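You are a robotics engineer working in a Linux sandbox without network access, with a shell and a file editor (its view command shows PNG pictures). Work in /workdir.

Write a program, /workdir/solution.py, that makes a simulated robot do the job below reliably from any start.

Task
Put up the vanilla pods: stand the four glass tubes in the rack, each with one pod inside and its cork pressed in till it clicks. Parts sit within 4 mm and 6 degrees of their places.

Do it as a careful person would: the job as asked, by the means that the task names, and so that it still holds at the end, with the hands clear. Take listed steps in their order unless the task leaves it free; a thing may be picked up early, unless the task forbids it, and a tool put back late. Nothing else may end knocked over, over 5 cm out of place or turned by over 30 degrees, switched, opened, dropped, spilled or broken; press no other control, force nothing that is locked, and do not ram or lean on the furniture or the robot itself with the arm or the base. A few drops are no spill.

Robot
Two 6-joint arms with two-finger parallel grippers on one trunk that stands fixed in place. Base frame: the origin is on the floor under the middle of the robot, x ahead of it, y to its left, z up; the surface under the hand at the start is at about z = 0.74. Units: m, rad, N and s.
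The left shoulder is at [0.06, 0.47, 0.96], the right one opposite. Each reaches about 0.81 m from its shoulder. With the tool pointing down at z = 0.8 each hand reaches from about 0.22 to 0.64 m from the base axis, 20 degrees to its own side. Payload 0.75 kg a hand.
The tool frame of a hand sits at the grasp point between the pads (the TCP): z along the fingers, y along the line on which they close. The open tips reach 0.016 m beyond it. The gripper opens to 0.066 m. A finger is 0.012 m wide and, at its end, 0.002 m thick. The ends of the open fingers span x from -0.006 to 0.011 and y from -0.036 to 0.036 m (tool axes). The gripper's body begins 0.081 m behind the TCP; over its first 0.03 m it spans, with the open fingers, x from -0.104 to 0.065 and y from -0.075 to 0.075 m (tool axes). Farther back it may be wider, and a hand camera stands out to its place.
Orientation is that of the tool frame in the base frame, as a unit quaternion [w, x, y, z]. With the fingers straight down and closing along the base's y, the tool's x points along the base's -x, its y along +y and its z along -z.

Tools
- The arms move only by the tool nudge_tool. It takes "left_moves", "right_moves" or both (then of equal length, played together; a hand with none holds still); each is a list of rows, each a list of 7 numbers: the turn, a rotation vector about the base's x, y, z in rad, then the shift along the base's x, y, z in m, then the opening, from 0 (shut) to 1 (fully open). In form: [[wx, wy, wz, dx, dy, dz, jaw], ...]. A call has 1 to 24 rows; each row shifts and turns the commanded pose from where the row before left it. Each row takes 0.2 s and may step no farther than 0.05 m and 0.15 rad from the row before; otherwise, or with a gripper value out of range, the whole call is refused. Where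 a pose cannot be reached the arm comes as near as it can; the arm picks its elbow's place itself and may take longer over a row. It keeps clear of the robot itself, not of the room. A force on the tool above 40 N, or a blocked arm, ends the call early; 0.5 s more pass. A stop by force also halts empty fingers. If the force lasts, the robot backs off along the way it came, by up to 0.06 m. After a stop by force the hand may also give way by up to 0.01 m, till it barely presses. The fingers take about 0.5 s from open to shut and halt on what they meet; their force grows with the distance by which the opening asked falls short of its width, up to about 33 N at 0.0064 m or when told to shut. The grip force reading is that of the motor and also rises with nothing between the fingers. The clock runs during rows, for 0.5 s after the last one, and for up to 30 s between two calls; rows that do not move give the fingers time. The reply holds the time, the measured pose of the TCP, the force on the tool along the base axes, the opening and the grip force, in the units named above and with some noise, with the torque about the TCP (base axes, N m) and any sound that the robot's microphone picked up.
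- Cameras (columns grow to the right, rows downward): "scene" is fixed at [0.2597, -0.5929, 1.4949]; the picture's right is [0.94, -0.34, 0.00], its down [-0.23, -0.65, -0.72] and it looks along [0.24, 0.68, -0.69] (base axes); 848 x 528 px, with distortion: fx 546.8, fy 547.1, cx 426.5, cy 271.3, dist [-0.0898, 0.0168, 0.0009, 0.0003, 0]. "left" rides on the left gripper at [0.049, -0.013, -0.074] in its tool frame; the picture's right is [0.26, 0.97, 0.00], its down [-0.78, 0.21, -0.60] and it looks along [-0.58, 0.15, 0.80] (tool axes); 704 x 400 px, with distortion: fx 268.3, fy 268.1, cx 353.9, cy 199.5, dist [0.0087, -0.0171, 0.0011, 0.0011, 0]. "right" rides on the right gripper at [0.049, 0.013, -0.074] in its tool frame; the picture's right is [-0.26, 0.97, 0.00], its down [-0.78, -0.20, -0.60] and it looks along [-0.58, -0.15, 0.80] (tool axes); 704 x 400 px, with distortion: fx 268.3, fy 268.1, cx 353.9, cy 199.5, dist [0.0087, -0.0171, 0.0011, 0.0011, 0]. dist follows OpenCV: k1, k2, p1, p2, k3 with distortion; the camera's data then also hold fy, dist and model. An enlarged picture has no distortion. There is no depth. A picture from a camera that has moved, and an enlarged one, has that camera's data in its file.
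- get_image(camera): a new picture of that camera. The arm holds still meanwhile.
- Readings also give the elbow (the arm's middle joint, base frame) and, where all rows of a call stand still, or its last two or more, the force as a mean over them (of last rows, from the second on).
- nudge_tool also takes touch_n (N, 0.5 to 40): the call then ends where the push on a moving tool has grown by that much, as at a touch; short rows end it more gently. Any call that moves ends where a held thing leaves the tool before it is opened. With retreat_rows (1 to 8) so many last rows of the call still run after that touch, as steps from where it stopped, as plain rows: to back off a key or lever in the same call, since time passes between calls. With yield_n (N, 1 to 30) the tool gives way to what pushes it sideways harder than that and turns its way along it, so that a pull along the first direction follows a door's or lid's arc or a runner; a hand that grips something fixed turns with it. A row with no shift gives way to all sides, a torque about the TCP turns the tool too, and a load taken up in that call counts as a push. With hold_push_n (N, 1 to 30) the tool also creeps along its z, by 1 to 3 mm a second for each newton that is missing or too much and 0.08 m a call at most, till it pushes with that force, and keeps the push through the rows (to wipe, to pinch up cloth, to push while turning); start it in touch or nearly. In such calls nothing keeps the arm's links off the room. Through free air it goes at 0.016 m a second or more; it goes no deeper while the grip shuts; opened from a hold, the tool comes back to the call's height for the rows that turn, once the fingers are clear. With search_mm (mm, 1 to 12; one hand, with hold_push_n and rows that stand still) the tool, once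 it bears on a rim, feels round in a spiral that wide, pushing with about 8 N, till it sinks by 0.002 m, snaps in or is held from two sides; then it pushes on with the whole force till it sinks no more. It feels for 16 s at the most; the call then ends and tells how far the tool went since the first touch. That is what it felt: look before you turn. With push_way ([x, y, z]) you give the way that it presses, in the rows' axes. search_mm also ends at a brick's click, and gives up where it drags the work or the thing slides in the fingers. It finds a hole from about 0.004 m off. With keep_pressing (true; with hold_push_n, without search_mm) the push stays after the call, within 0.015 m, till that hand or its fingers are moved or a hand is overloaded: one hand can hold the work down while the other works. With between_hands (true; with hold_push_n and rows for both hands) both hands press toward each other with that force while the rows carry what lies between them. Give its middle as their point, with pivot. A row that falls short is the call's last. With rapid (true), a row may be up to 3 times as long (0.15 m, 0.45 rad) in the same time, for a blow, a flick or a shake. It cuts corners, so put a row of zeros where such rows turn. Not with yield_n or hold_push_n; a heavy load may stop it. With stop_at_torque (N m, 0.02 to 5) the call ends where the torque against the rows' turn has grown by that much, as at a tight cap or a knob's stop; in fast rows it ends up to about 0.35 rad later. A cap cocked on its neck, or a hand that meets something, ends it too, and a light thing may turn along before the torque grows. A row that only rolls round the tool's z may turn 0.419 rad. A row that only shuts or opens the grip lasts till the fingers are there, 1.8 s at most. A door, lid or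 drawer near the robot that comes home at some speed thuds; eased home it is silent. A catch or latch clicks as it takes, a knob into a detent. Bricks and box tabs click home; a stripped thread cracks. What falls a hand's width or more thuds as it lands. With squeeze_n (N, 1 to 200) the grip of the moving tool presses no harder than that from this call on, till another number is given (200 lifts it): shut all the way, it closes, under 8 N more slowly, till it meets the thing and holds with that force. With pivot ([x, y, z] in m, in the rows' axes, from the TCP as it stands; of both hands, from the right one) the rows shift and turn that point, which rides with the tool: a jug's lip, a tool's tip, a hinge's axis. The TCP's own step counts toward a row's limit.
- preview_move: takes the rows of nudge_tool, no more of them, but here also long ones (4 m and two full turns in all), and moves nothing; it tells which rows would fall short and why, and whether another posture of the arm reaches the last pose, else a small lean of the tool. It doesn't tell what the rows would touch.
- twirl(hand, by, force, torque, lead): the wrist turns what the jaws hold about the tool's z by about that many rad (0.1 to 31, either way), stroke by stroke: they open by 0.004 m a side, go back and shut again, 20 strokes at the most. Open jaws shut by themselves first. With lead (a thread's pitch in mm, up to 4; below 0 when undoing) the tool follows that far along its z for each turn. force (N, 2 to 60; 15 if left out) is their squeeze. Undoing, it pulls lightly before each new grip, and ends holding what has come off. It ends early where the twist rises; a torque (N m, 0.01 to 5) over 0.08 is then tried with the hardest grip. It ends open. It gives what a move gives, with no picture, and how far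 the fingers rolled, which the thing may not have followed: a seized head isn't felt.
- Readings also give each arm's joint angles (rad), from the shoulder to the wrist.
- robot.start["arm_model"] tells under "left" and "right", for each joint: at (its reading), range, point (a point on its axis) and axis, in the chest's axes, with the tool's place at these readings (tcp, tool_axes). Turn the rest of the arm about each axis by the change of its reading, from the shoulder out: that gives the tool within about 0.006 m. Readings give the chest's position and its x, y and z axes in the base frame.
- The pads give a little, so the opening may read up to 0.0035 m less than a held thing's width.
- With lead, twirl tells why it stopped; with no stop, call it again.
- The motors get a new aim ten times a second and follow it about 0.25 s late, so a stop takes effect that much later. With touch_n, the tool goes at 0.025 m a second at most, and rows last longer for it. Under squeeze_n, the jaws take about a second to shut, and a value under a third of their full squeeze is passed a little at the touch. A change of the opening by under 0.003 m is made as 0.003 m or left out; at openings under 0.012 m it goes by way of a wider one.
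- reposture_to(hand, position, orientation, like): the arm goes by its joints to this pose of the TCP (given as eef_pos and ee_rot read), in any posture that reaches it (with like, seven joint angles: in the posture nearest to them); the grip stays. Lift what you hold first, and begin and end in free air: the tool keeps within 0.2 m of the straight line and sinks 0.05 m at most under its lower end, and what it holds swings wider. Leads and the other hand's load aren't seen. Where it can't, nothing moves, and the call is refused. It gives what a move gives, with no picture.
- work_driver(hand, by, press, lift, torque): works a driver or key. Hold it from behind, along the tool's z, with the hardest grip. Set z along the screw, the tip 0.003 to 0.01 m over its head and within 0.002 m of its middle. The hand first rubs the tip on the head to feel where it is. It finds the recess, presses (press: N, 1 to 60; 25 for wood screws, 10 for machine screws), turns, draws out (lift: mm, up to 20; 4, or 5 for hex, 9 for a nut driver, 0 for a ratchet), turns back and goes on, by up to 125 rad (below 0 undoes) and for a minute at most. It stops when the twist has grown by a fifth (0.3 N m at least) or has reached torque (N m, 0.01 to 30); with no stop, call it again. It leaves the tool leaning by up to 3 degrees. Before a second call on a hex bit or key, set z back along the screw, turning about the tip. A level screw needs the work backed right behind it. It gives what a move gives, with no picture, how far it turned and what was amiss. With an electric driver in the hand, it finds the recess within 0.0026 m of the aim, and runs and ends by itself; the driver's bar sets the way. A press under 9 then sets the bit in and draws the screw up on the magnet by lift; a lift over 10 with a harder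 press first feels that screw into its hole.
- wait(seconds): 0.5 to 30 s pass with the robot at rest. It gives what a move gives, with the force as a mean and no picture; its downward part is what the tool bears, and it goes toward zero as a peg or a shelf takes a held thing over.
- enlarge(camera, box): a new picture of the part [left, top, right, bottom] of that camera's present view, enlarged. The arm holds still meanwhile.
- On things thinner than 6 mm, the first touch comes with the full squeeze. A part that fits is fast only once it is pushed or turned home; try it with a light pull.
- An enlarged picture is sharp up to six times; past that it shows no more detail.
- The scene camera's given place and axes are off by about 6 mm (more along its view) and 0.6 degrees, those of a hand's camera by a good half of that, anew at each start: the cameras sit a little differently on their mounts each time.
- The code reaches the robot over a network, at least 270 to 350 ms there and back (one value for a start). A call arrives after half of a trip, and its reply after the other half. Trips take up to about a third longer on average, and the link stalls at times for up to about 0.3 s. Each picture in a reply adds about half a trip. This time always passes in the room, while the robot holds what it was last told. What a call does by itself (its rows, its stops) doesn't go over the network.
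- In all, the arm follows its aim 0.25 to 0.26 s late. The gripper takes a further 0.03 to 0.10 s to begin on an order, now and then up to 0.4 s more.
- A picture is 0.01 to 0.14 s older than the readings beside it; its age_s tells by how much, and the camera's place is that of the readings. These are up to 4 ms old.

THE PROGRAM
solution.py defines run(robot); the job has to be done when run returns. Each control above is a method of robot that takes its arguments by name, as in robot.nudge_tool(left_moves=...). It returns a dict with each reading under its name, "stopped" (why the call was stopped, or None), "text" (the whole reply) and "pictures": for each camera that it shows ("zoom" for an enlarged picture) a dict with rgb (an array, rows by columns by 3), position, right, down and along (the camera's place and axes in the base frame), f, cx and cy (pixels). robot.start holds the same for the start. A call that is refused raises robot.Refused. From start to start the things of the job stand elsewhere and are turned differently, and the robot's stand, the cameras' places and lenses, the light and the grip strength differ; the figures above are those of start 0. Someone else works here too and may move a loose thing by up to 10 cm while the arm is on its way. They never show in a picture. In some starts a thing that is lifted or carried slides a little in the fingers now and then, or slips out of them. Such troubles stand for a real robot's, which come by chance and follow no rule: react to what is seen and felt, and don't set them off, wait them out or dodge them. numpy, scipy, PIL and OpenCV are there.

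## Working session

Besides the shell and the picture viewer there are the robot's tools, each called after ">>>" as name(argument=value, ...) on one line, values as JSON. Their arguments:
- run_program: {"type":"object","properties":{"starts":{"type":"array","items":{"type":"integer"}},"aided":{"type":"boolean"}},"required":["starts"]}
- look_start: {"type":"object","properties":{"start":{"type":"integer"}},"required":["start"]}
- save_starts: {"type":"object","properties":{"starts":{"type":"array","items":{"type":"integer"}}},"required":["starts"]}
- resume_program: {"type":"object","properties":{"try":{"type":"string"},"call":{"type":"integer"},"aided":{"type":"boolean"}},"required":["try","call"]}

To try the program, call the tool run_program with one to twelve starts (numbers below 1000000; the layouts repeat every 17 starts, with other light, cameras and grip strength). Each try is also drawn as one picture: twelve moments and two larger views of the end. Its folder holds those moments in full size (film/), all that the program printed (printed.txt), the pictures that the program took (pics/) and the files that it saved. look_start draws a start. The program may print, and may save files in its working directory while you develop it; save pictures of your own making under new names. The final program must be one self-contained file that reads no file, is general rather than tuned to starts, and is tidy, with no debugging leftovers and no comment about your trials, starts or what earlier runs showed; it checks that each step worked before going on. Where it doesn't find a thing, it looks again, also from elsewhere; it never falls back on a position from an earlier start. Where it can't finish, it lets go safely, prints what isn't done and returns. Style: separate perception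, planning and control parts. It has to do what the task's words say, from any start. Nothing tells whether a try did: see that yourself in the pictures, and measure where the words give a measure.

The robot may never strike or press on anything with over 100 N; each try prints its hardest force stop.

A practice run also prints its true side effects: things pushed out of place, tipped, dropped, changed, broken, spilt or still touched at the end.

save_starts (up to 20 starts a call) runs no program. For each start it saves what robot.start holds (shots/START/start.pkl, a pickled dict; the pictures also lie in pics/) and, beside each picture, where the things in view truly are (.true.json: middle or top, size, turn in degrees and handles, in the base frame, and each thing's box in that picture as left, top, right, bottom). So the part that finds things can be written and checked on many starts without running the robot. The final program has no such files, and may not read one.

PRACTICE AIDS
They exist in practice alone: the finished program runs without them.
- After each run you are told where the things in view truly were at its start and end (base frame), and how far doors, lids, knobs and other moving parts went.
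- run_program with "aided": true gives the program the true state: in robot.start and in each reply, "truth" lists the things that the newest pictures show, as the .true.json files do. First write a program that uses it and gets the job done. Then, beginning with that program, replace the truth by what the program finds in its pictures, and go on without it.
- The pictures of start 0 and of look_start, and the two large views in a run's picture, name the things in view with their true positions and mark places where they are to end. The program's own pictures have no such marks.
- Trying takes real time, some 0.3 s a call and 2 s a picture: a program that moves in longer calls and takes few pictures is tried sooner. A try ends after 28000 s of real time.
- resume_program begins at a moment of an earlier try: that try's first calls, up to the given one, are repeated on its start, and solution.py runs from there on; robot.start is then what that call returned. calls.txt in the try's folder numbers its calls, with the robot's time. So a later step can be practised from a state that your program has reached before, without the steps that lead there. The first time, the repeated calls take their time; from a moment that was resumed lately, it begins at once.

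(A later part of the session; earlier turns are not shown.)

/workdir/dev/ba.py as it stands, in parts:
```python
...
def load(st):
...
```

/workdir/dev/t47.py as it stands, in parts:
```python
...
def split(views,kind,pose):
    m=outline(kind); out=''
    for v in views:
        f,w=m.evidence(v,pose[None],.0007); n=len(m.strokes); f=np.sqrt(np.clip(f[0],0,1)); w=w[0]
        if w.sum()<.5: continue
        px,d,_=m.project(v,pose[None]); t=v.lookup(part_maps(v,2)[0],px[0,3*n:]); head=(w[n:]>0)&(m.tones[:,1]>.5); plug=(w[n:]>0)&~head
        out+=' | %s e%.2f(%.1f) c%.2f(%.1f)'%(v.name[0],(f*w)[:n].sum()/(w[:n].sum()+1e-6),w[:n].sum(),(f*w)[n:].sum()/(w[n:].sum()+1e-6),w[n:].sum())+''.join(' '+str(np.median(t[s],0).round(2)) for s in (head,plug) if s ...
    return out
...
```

View /workdir/tmp/ends.png

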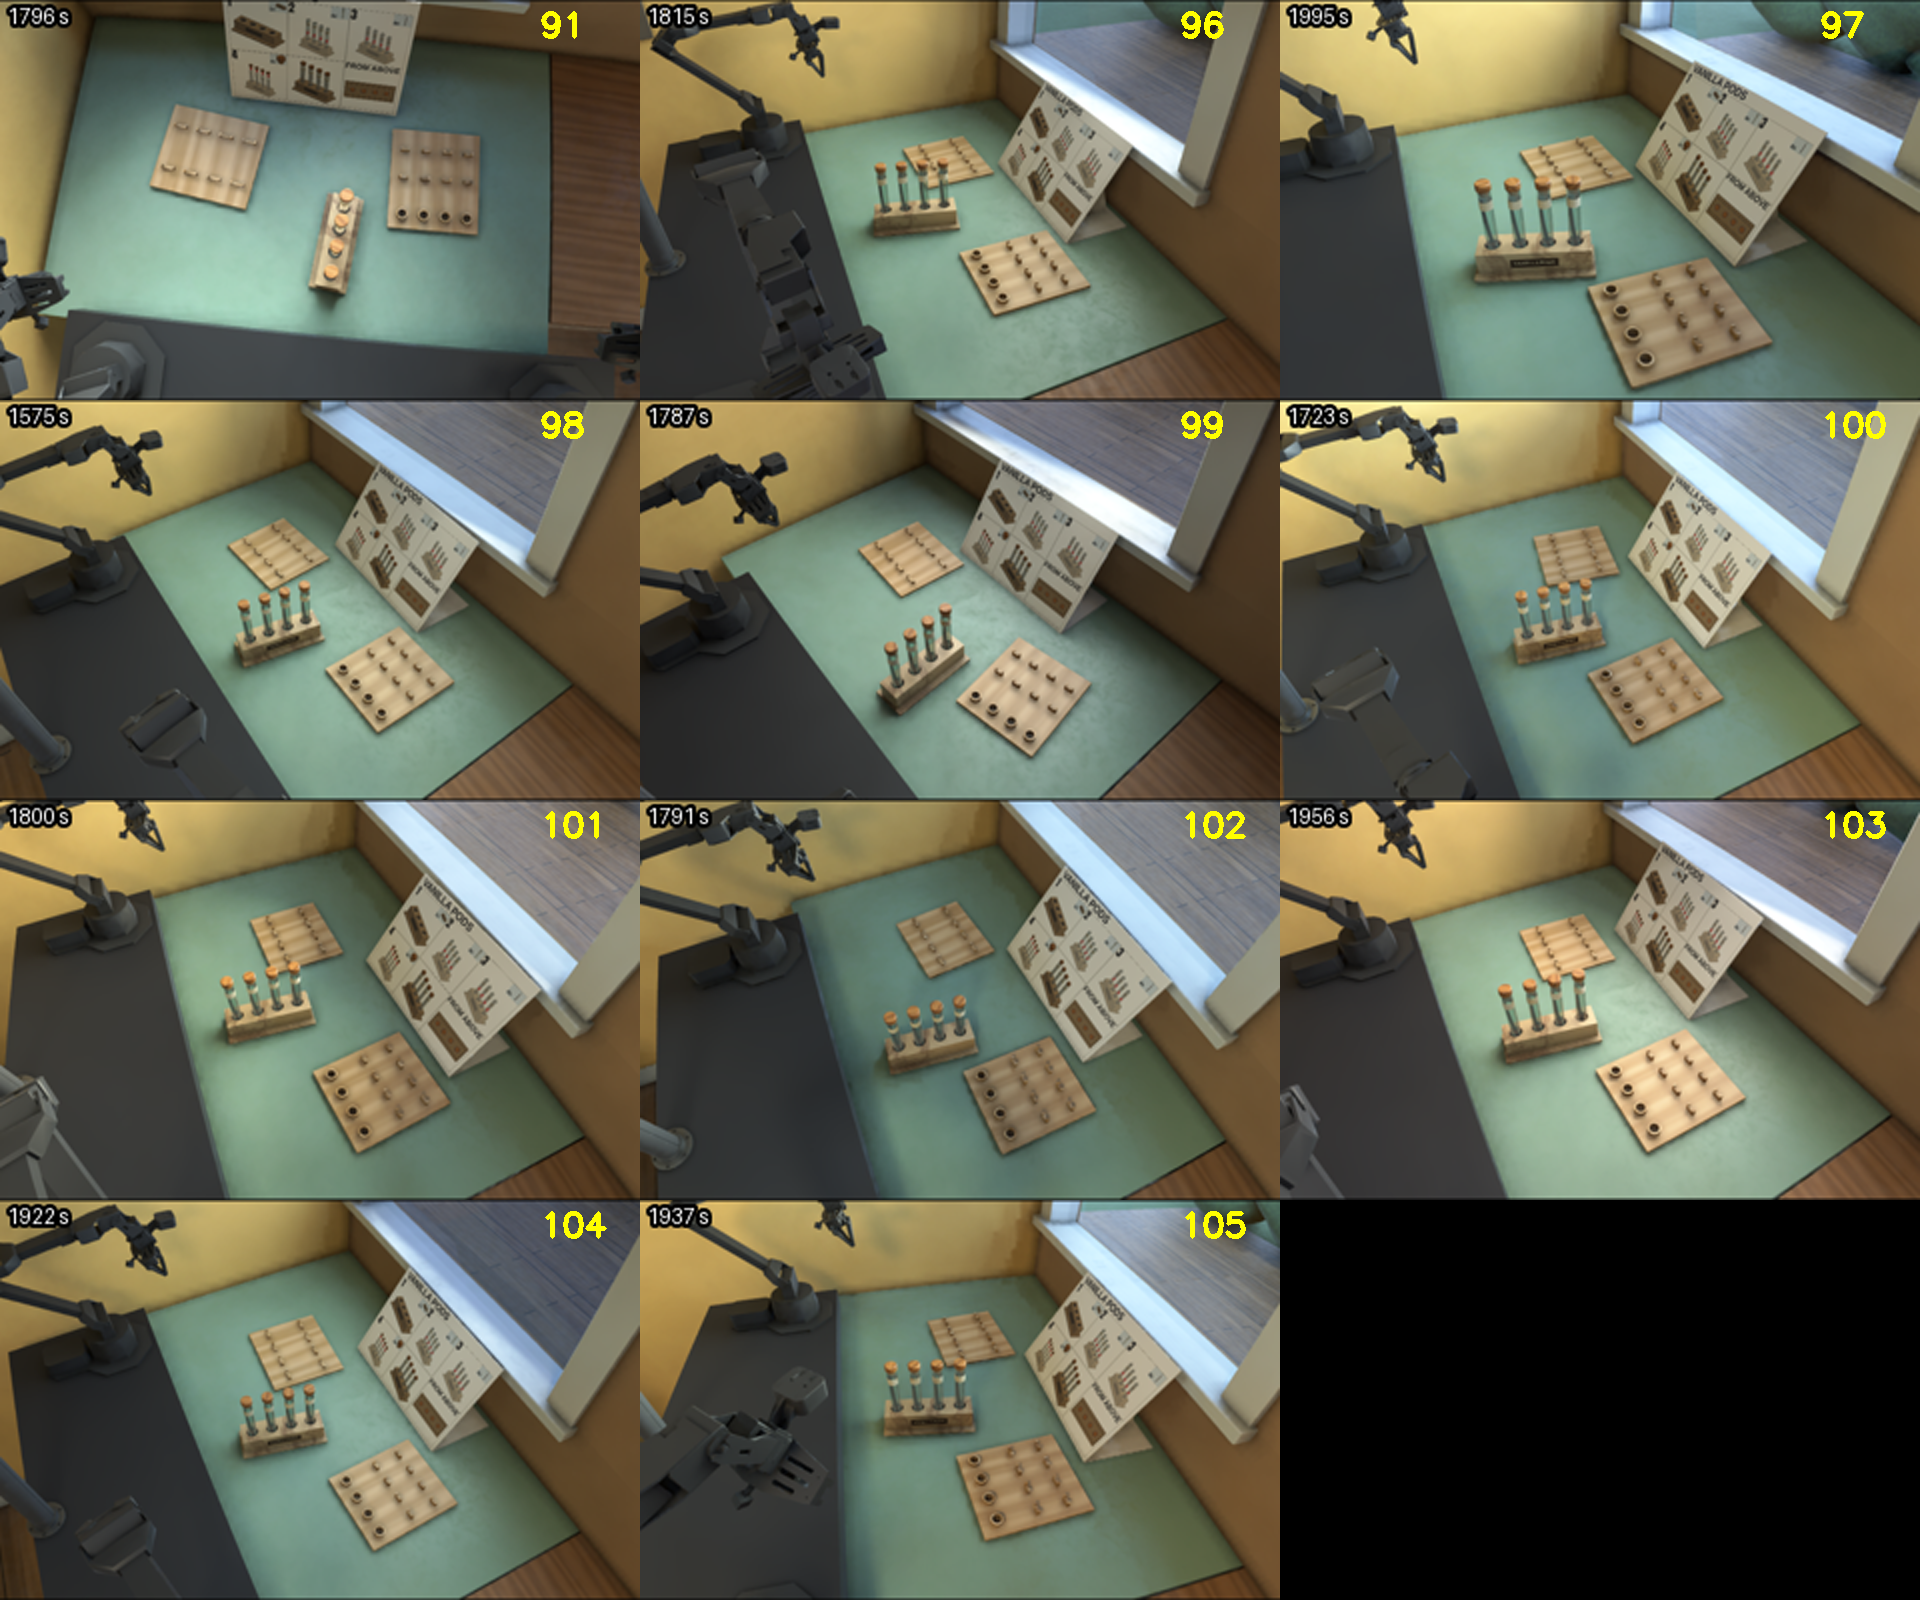

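View /workdir/runs/029_start97/film.png

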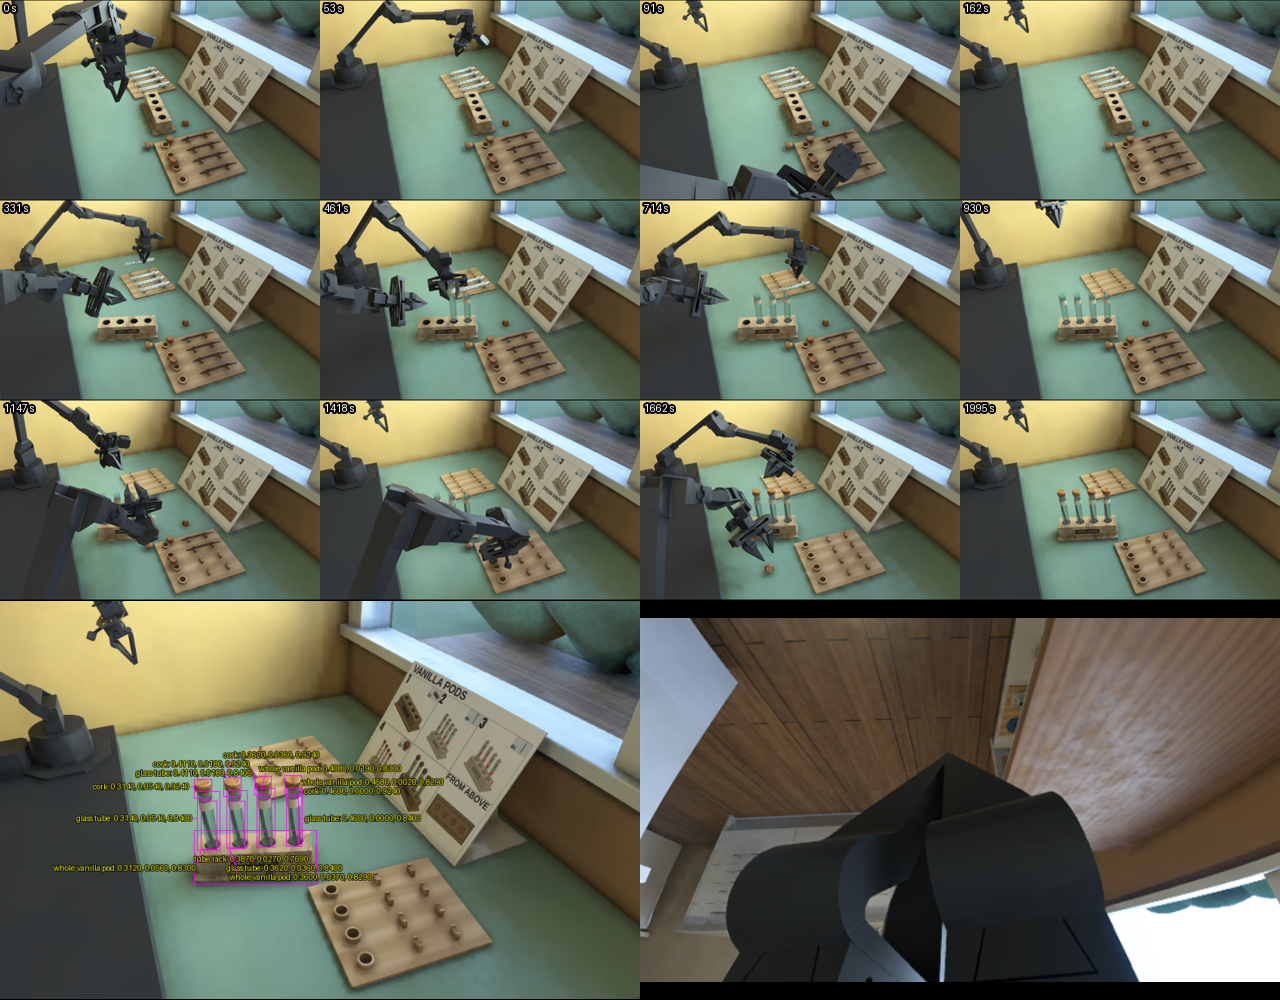

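```bash
cd /workdir && cat > dev/t105.py <<'E'
import numpy as np
D={91:("418 22 470 16 366 27 315 33","312 35 363 24 415 21 467 14"),
96:("477 20 427 32 375 45 325 57","321 58 373 45 424 33 474 18"),
97:("460 0 411 18 362 36 314 54","312 56 360 37 408 19 458 2"),
98:("469 32 417 42 367 52 315 61","312 60 414 40 466 32 366 56"),
99:("357 77 460 87 408 82 305 73","301 74 354 79 405 84 456 86"),
100:("385 39 486 23 435 31 333 47","330 46 381 37 432 33 484 23"),
101:("466 22 414 28 363 34 311 40","307 42 359 34 411 28 463 24"),
102:("477 45 425 51 373 59 322 65","319 67 371 61 422 52 474 44"),
103:("469 26 418 36 367 47 317 57","314 55 363 45 465 26 414 35"),
104:("474 11 423 22 372 34 322 44","318 46 420 24 368 35 470 11"),
105:("419 23 471 16 317 39 368 31","315 41 365 29 417 21 468 17")}
A=[]
for s,(t,p) in D.items():
    t,p=(np.array(x.split(),float).reshape(4,2) for x in (t,p)); d=np.linalg.norm(p[:,None]-t,axis=-1).min(1); A+=list(d); print(s,d.round(1))
A=np.array(A); print('mean %.2f sd %.2f max %.1f  >4: %d of %d'%(A.mean(),A.std(),A.max(),(A>4).sum(),len(A)),'rounding alone gives sd %.2f'%np.sqrt(2/12))
E
python dev/t105.py; ls runs/*/log.pkl | wc -l; grep -lE "CANT|cant" dev/*.py; python - <<'E'
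import pickle,glob,numpy as np
for f in sorted(glob.glob('/workdir/runs/0*/log.pkl')):
    try: log,notes=pickle.load(open(f,'rb'))
    except Exception as e: continue
    T=[r['truth'] for n,k,r in log[-60:] if not isinstance(r,str) and r.get('truth')]
    if not T: continue
    last={}
    for tr in T:
        for t in tr:
            if t['name'] in('whole vanilla pod','glass tube') and t['centre'][2]>.82: last[t['name'],round(t['centre'][0]/.025),round(t['centre'][1]/.025)]=t
    tubes=[t for k,t in last.items() if k[0]=='glass tube']; pods=[t for k,t in last.items() if k[0]!='glass tube']
    if tubes and pods: print(f.split('/')[3],'; '.join('%.1f mm %s deg'%(1e3*min(np.linalg.norm(np.subtract(p['centre'],t['centre'])[:2]) for t in tubes),p['tilt']) for p in pods))
    ex=pods[0] if pods else None
print(ex)
E
```

```text
91 [3.6 4.2 3.2 3.6]
96 [4.1 2.  3.2 3.6]
97 [2.8 2.2 3.2 2.8]
98 [3.2 3.6 3.  4.1]
99 [4.1 3.6 3.6 4.1]
100 [3.2 4.5 3.6 2. ]
101 [4.5 4.  3.  3.6]
102 [3.6 2.8 3.2 3.2]
103 [3.6 4.5 4.  4.1]
104 [4.5 3.6 4.1 4. ]
105 [2.8 3.6 2.8 3.2]
mean 3.50 sd 0.63 max 4.5  >4: 11 of 44 rounding alone gives sd 0.41
94
dev/cant.py
dev/e81.py
dev/e82.py
dev/e84.py
016_start11 2.2 mm 6 deg; 3.0 mm 6 deg; 4.1 mm 4 deg; 4.2 mm 3 deg; 6.0 mm 6 deg
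016_start12 3.6 mm 4 deg; 3.2 mm 4 deg; 3.2 mm 5 deg; 2.2 mm 7 deg
016_start3 4.5 mm 3 deg; 3.2 mm 4 deg; 3.6 mm 4 deg; 76.0 mm 149 deg; 19.0 mm 81 deg; 2.2 mm 1 deg; 1.0 mm 0 deg; 4.0 mm 4 deg
017_start0 763.8 mm 127 deg; 4.5 mm 2 deg; 3.6 mm 3 deg
017_start12 4.5 mm 3 deg; 3.6 mm 4 deg; 4.1 mm 3 deg; 4.1 mm 3 deg; 4.1 mm 4 deg
017_start9 672.4 mm 129 deg; 4.0 mm 3 deg; 3.6 mm 3 deg; 3.6 mm 3 deg
018_start11 4.1 mm 3 deg; 4.2 mm 3 deg; 3.6 mm 4 deg; 3.6 mm 5 deg
018_start5 3.6 mm 3 deg; 4.1 mm 3 deg; 5.1 mm 2 deg; 4.0 mm 4 deg
019_start19 5.1 mm 2 deg; 5.0 mm 3 deg; 4.5 mm 3 deg; 4.0 mm 3 deg
019_start20 5.1 mm 3 deg; 5.1 mm 3 deg; 4.1 mm 3 deg; 5.1 mm 2 deg
019_start24 5.1 mm 3 deg; 4.1 mm 3 deg; 5.1 mm 2 deg; 4.2 mm 3 deg
019_start27 5.1 mm 2 deg; 4.2 mm 4 deg; 5.0 mm 3 deg; 4.1 mm 3 deg
019_start29 4.0 mm 3 deg; 5.1 mm 3 deg; 3.6 mm 5 deg
019_start31 4.5 mm 3 deg; 5.1 mm 2 deg; 4.0 mm 3 deg; 4.1 mm 3 deg
019_start33 4.5 mm 2 deg; 4.0 mm 3 deg; 4.5 mm 3 deg; 5.4 mm 2 deg
019_start34 4.1 mm 3 deg; 4.2 mm 3 deg; 4.2 mm 3 deg
020_start35 4.0 mm 4 deg; 4.1 mm 4 deg; 4.1 mm 3 deg
020_start38 4.0 mm 4 deg; 5.1 mm 3 deg; 5.0 mm 3 deg; 5.0 mm 3 deg
020_start40 4.0 mm 3 deg; 4.0 mm 2 deg; 5.0 mm 3 deg
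020_start42 4.1 mm 3 deg; 4.1 mm 4 deg; 4.0 mm 3 deg
020_start43 4.1 mm 4 deg; 5.4 mm 3 deg; 4.5 mm 3 deg
020_start47 4.0 mm 3 deg; 4.0 mm 3 deg; 4.1 mm 4 deg; 4.1 mm 3 deg
020_start49 3.6 mm 4 deg; 4.1 mm 3 deg; 5.0 mm 3 deg; 3.6 mm 3 deg
020_start51 4.0 mm 3 deg; 4.1 mm 2 deg; 4.0 mm 2 deg; 5.1 mm 4 deg
021_start35 4.2 mm 3 deg; 4.2 mm 3 deg; 3.0 mm 4 deg
021_start40 3.2 mm 4 deg; 4.1 mm 4 deg; 4.5 mm 3 deg
021_start42 4.5 mm 3 deg; 4.5 mm 4 deg; 4.1 mm 4 deg
021_start43 4.5 mm 4 deg; 4.1 mm 3 deg; 5.0 mm 2 deg; 3.6 mm 3 deg
021_start47 4.5 mm 2 deg; 4.2 mm 4 deg; 3.6 mm 3 deg
021_start51 5.0 mm 3 deg; 4.5 mm 4 deg; 5.1 mm 2 deg
021_start52 4.1 mm 4 deg; 4.5 mm 3 deg; 4.2 mm 4 deg
023_start35 4.5 mm 4 deg; 3.6 mm 5 deg; 3.2 mm 6 deg; 4.1 mm 4 deg
023_start38 5.0 mm 4 deg; 2.2 mm 6 deg; 2.0 mm 7 deg; 4.1 mm 4 deg; 4.1 mm 4 deg
023_start42 4.1 mm 5 deg; 3.2 mm 6 deg; 2.2 mm 7 deg; 4.1 mm 5 deg
023_start57 5.0 mm 4 deg; 4.2 mm 5 deg; 4.1 mm 4 deg; 3.2 mm 6 deg
023_start65 4.0 mm 4 deg; 3.2 mm 6 deg; 4.5 mm 4 deg; 4.2 mm 4 deg
{'name': 'whole vanilla pod', 'centre': [0.304, 0.071, 0.83], 'size': [0.009, 0.005, 0.136], 'yaw': 148.0, 'tilt': 4, 'foot_top_z': [0.762, 0.898]}
```

```bash
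cd /workdir && cat dev/cant.py | head -40; grep -n -i "cant" dev/e81.py dev/e82.py dev/e84.py | cut -c1-230; grep -n "POD_CANT =" tmp/src_v*/c_plan.py
```

```text
_put=Job.put_in
def put_in(self,hand,hole):
    global POD_CANT
    POD_CANT=(0.02,0.03,0.04,0.05)[hole]; say('  cant',POD_CANT); return _put(self,hand,hole)
Job.put_in=put_in
dev/e81.py:4:POD_CANT = 0.035
dev/e81.py:6:sub('c_plan.py','''def place_cost(arm, tools, held, solids):''','''def canted(tool, pod):
dev/e81.py:9:    return tool @ top @ turn(0, -POD_CANT) @ inverse(top)
dev/e81.py:14:        return True''','''                hand.slide(canted(place, held) if held.kind == "pod" else place, 0.008, strain=0)
dev/e82.py:6:sub('c_plan.py','POD_CANT = 0.035\n','POD_CANT = 0.024\n')
dev/e84.py:25:sub('c_plan.py','''POD_CANT = 0.024
dev/e84.py:26:''','''POD_CANT = 0.024  # by which a pod leans when it is let go
tmp/src_v10/c_plan.py:192:POD_CANT = 0.024  # by which a pod leans when it is let go
tmp/src_v11/c_plan.py:192:POD_CANT = 0.024  # by which a pod leans when it is let go
tmp/src_v7/c_plan.py:188:POD_CANT = 0.024  # by which a pod leans when it is let go
tmp/src_v8/c_plan.py:188:POD_CANT = 0.024  # by which a pod leans when it is let go
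tmp/src_v9/c_plan.py:192:POD_CANT = 0.024  # by which a pod leans when it is let go
```

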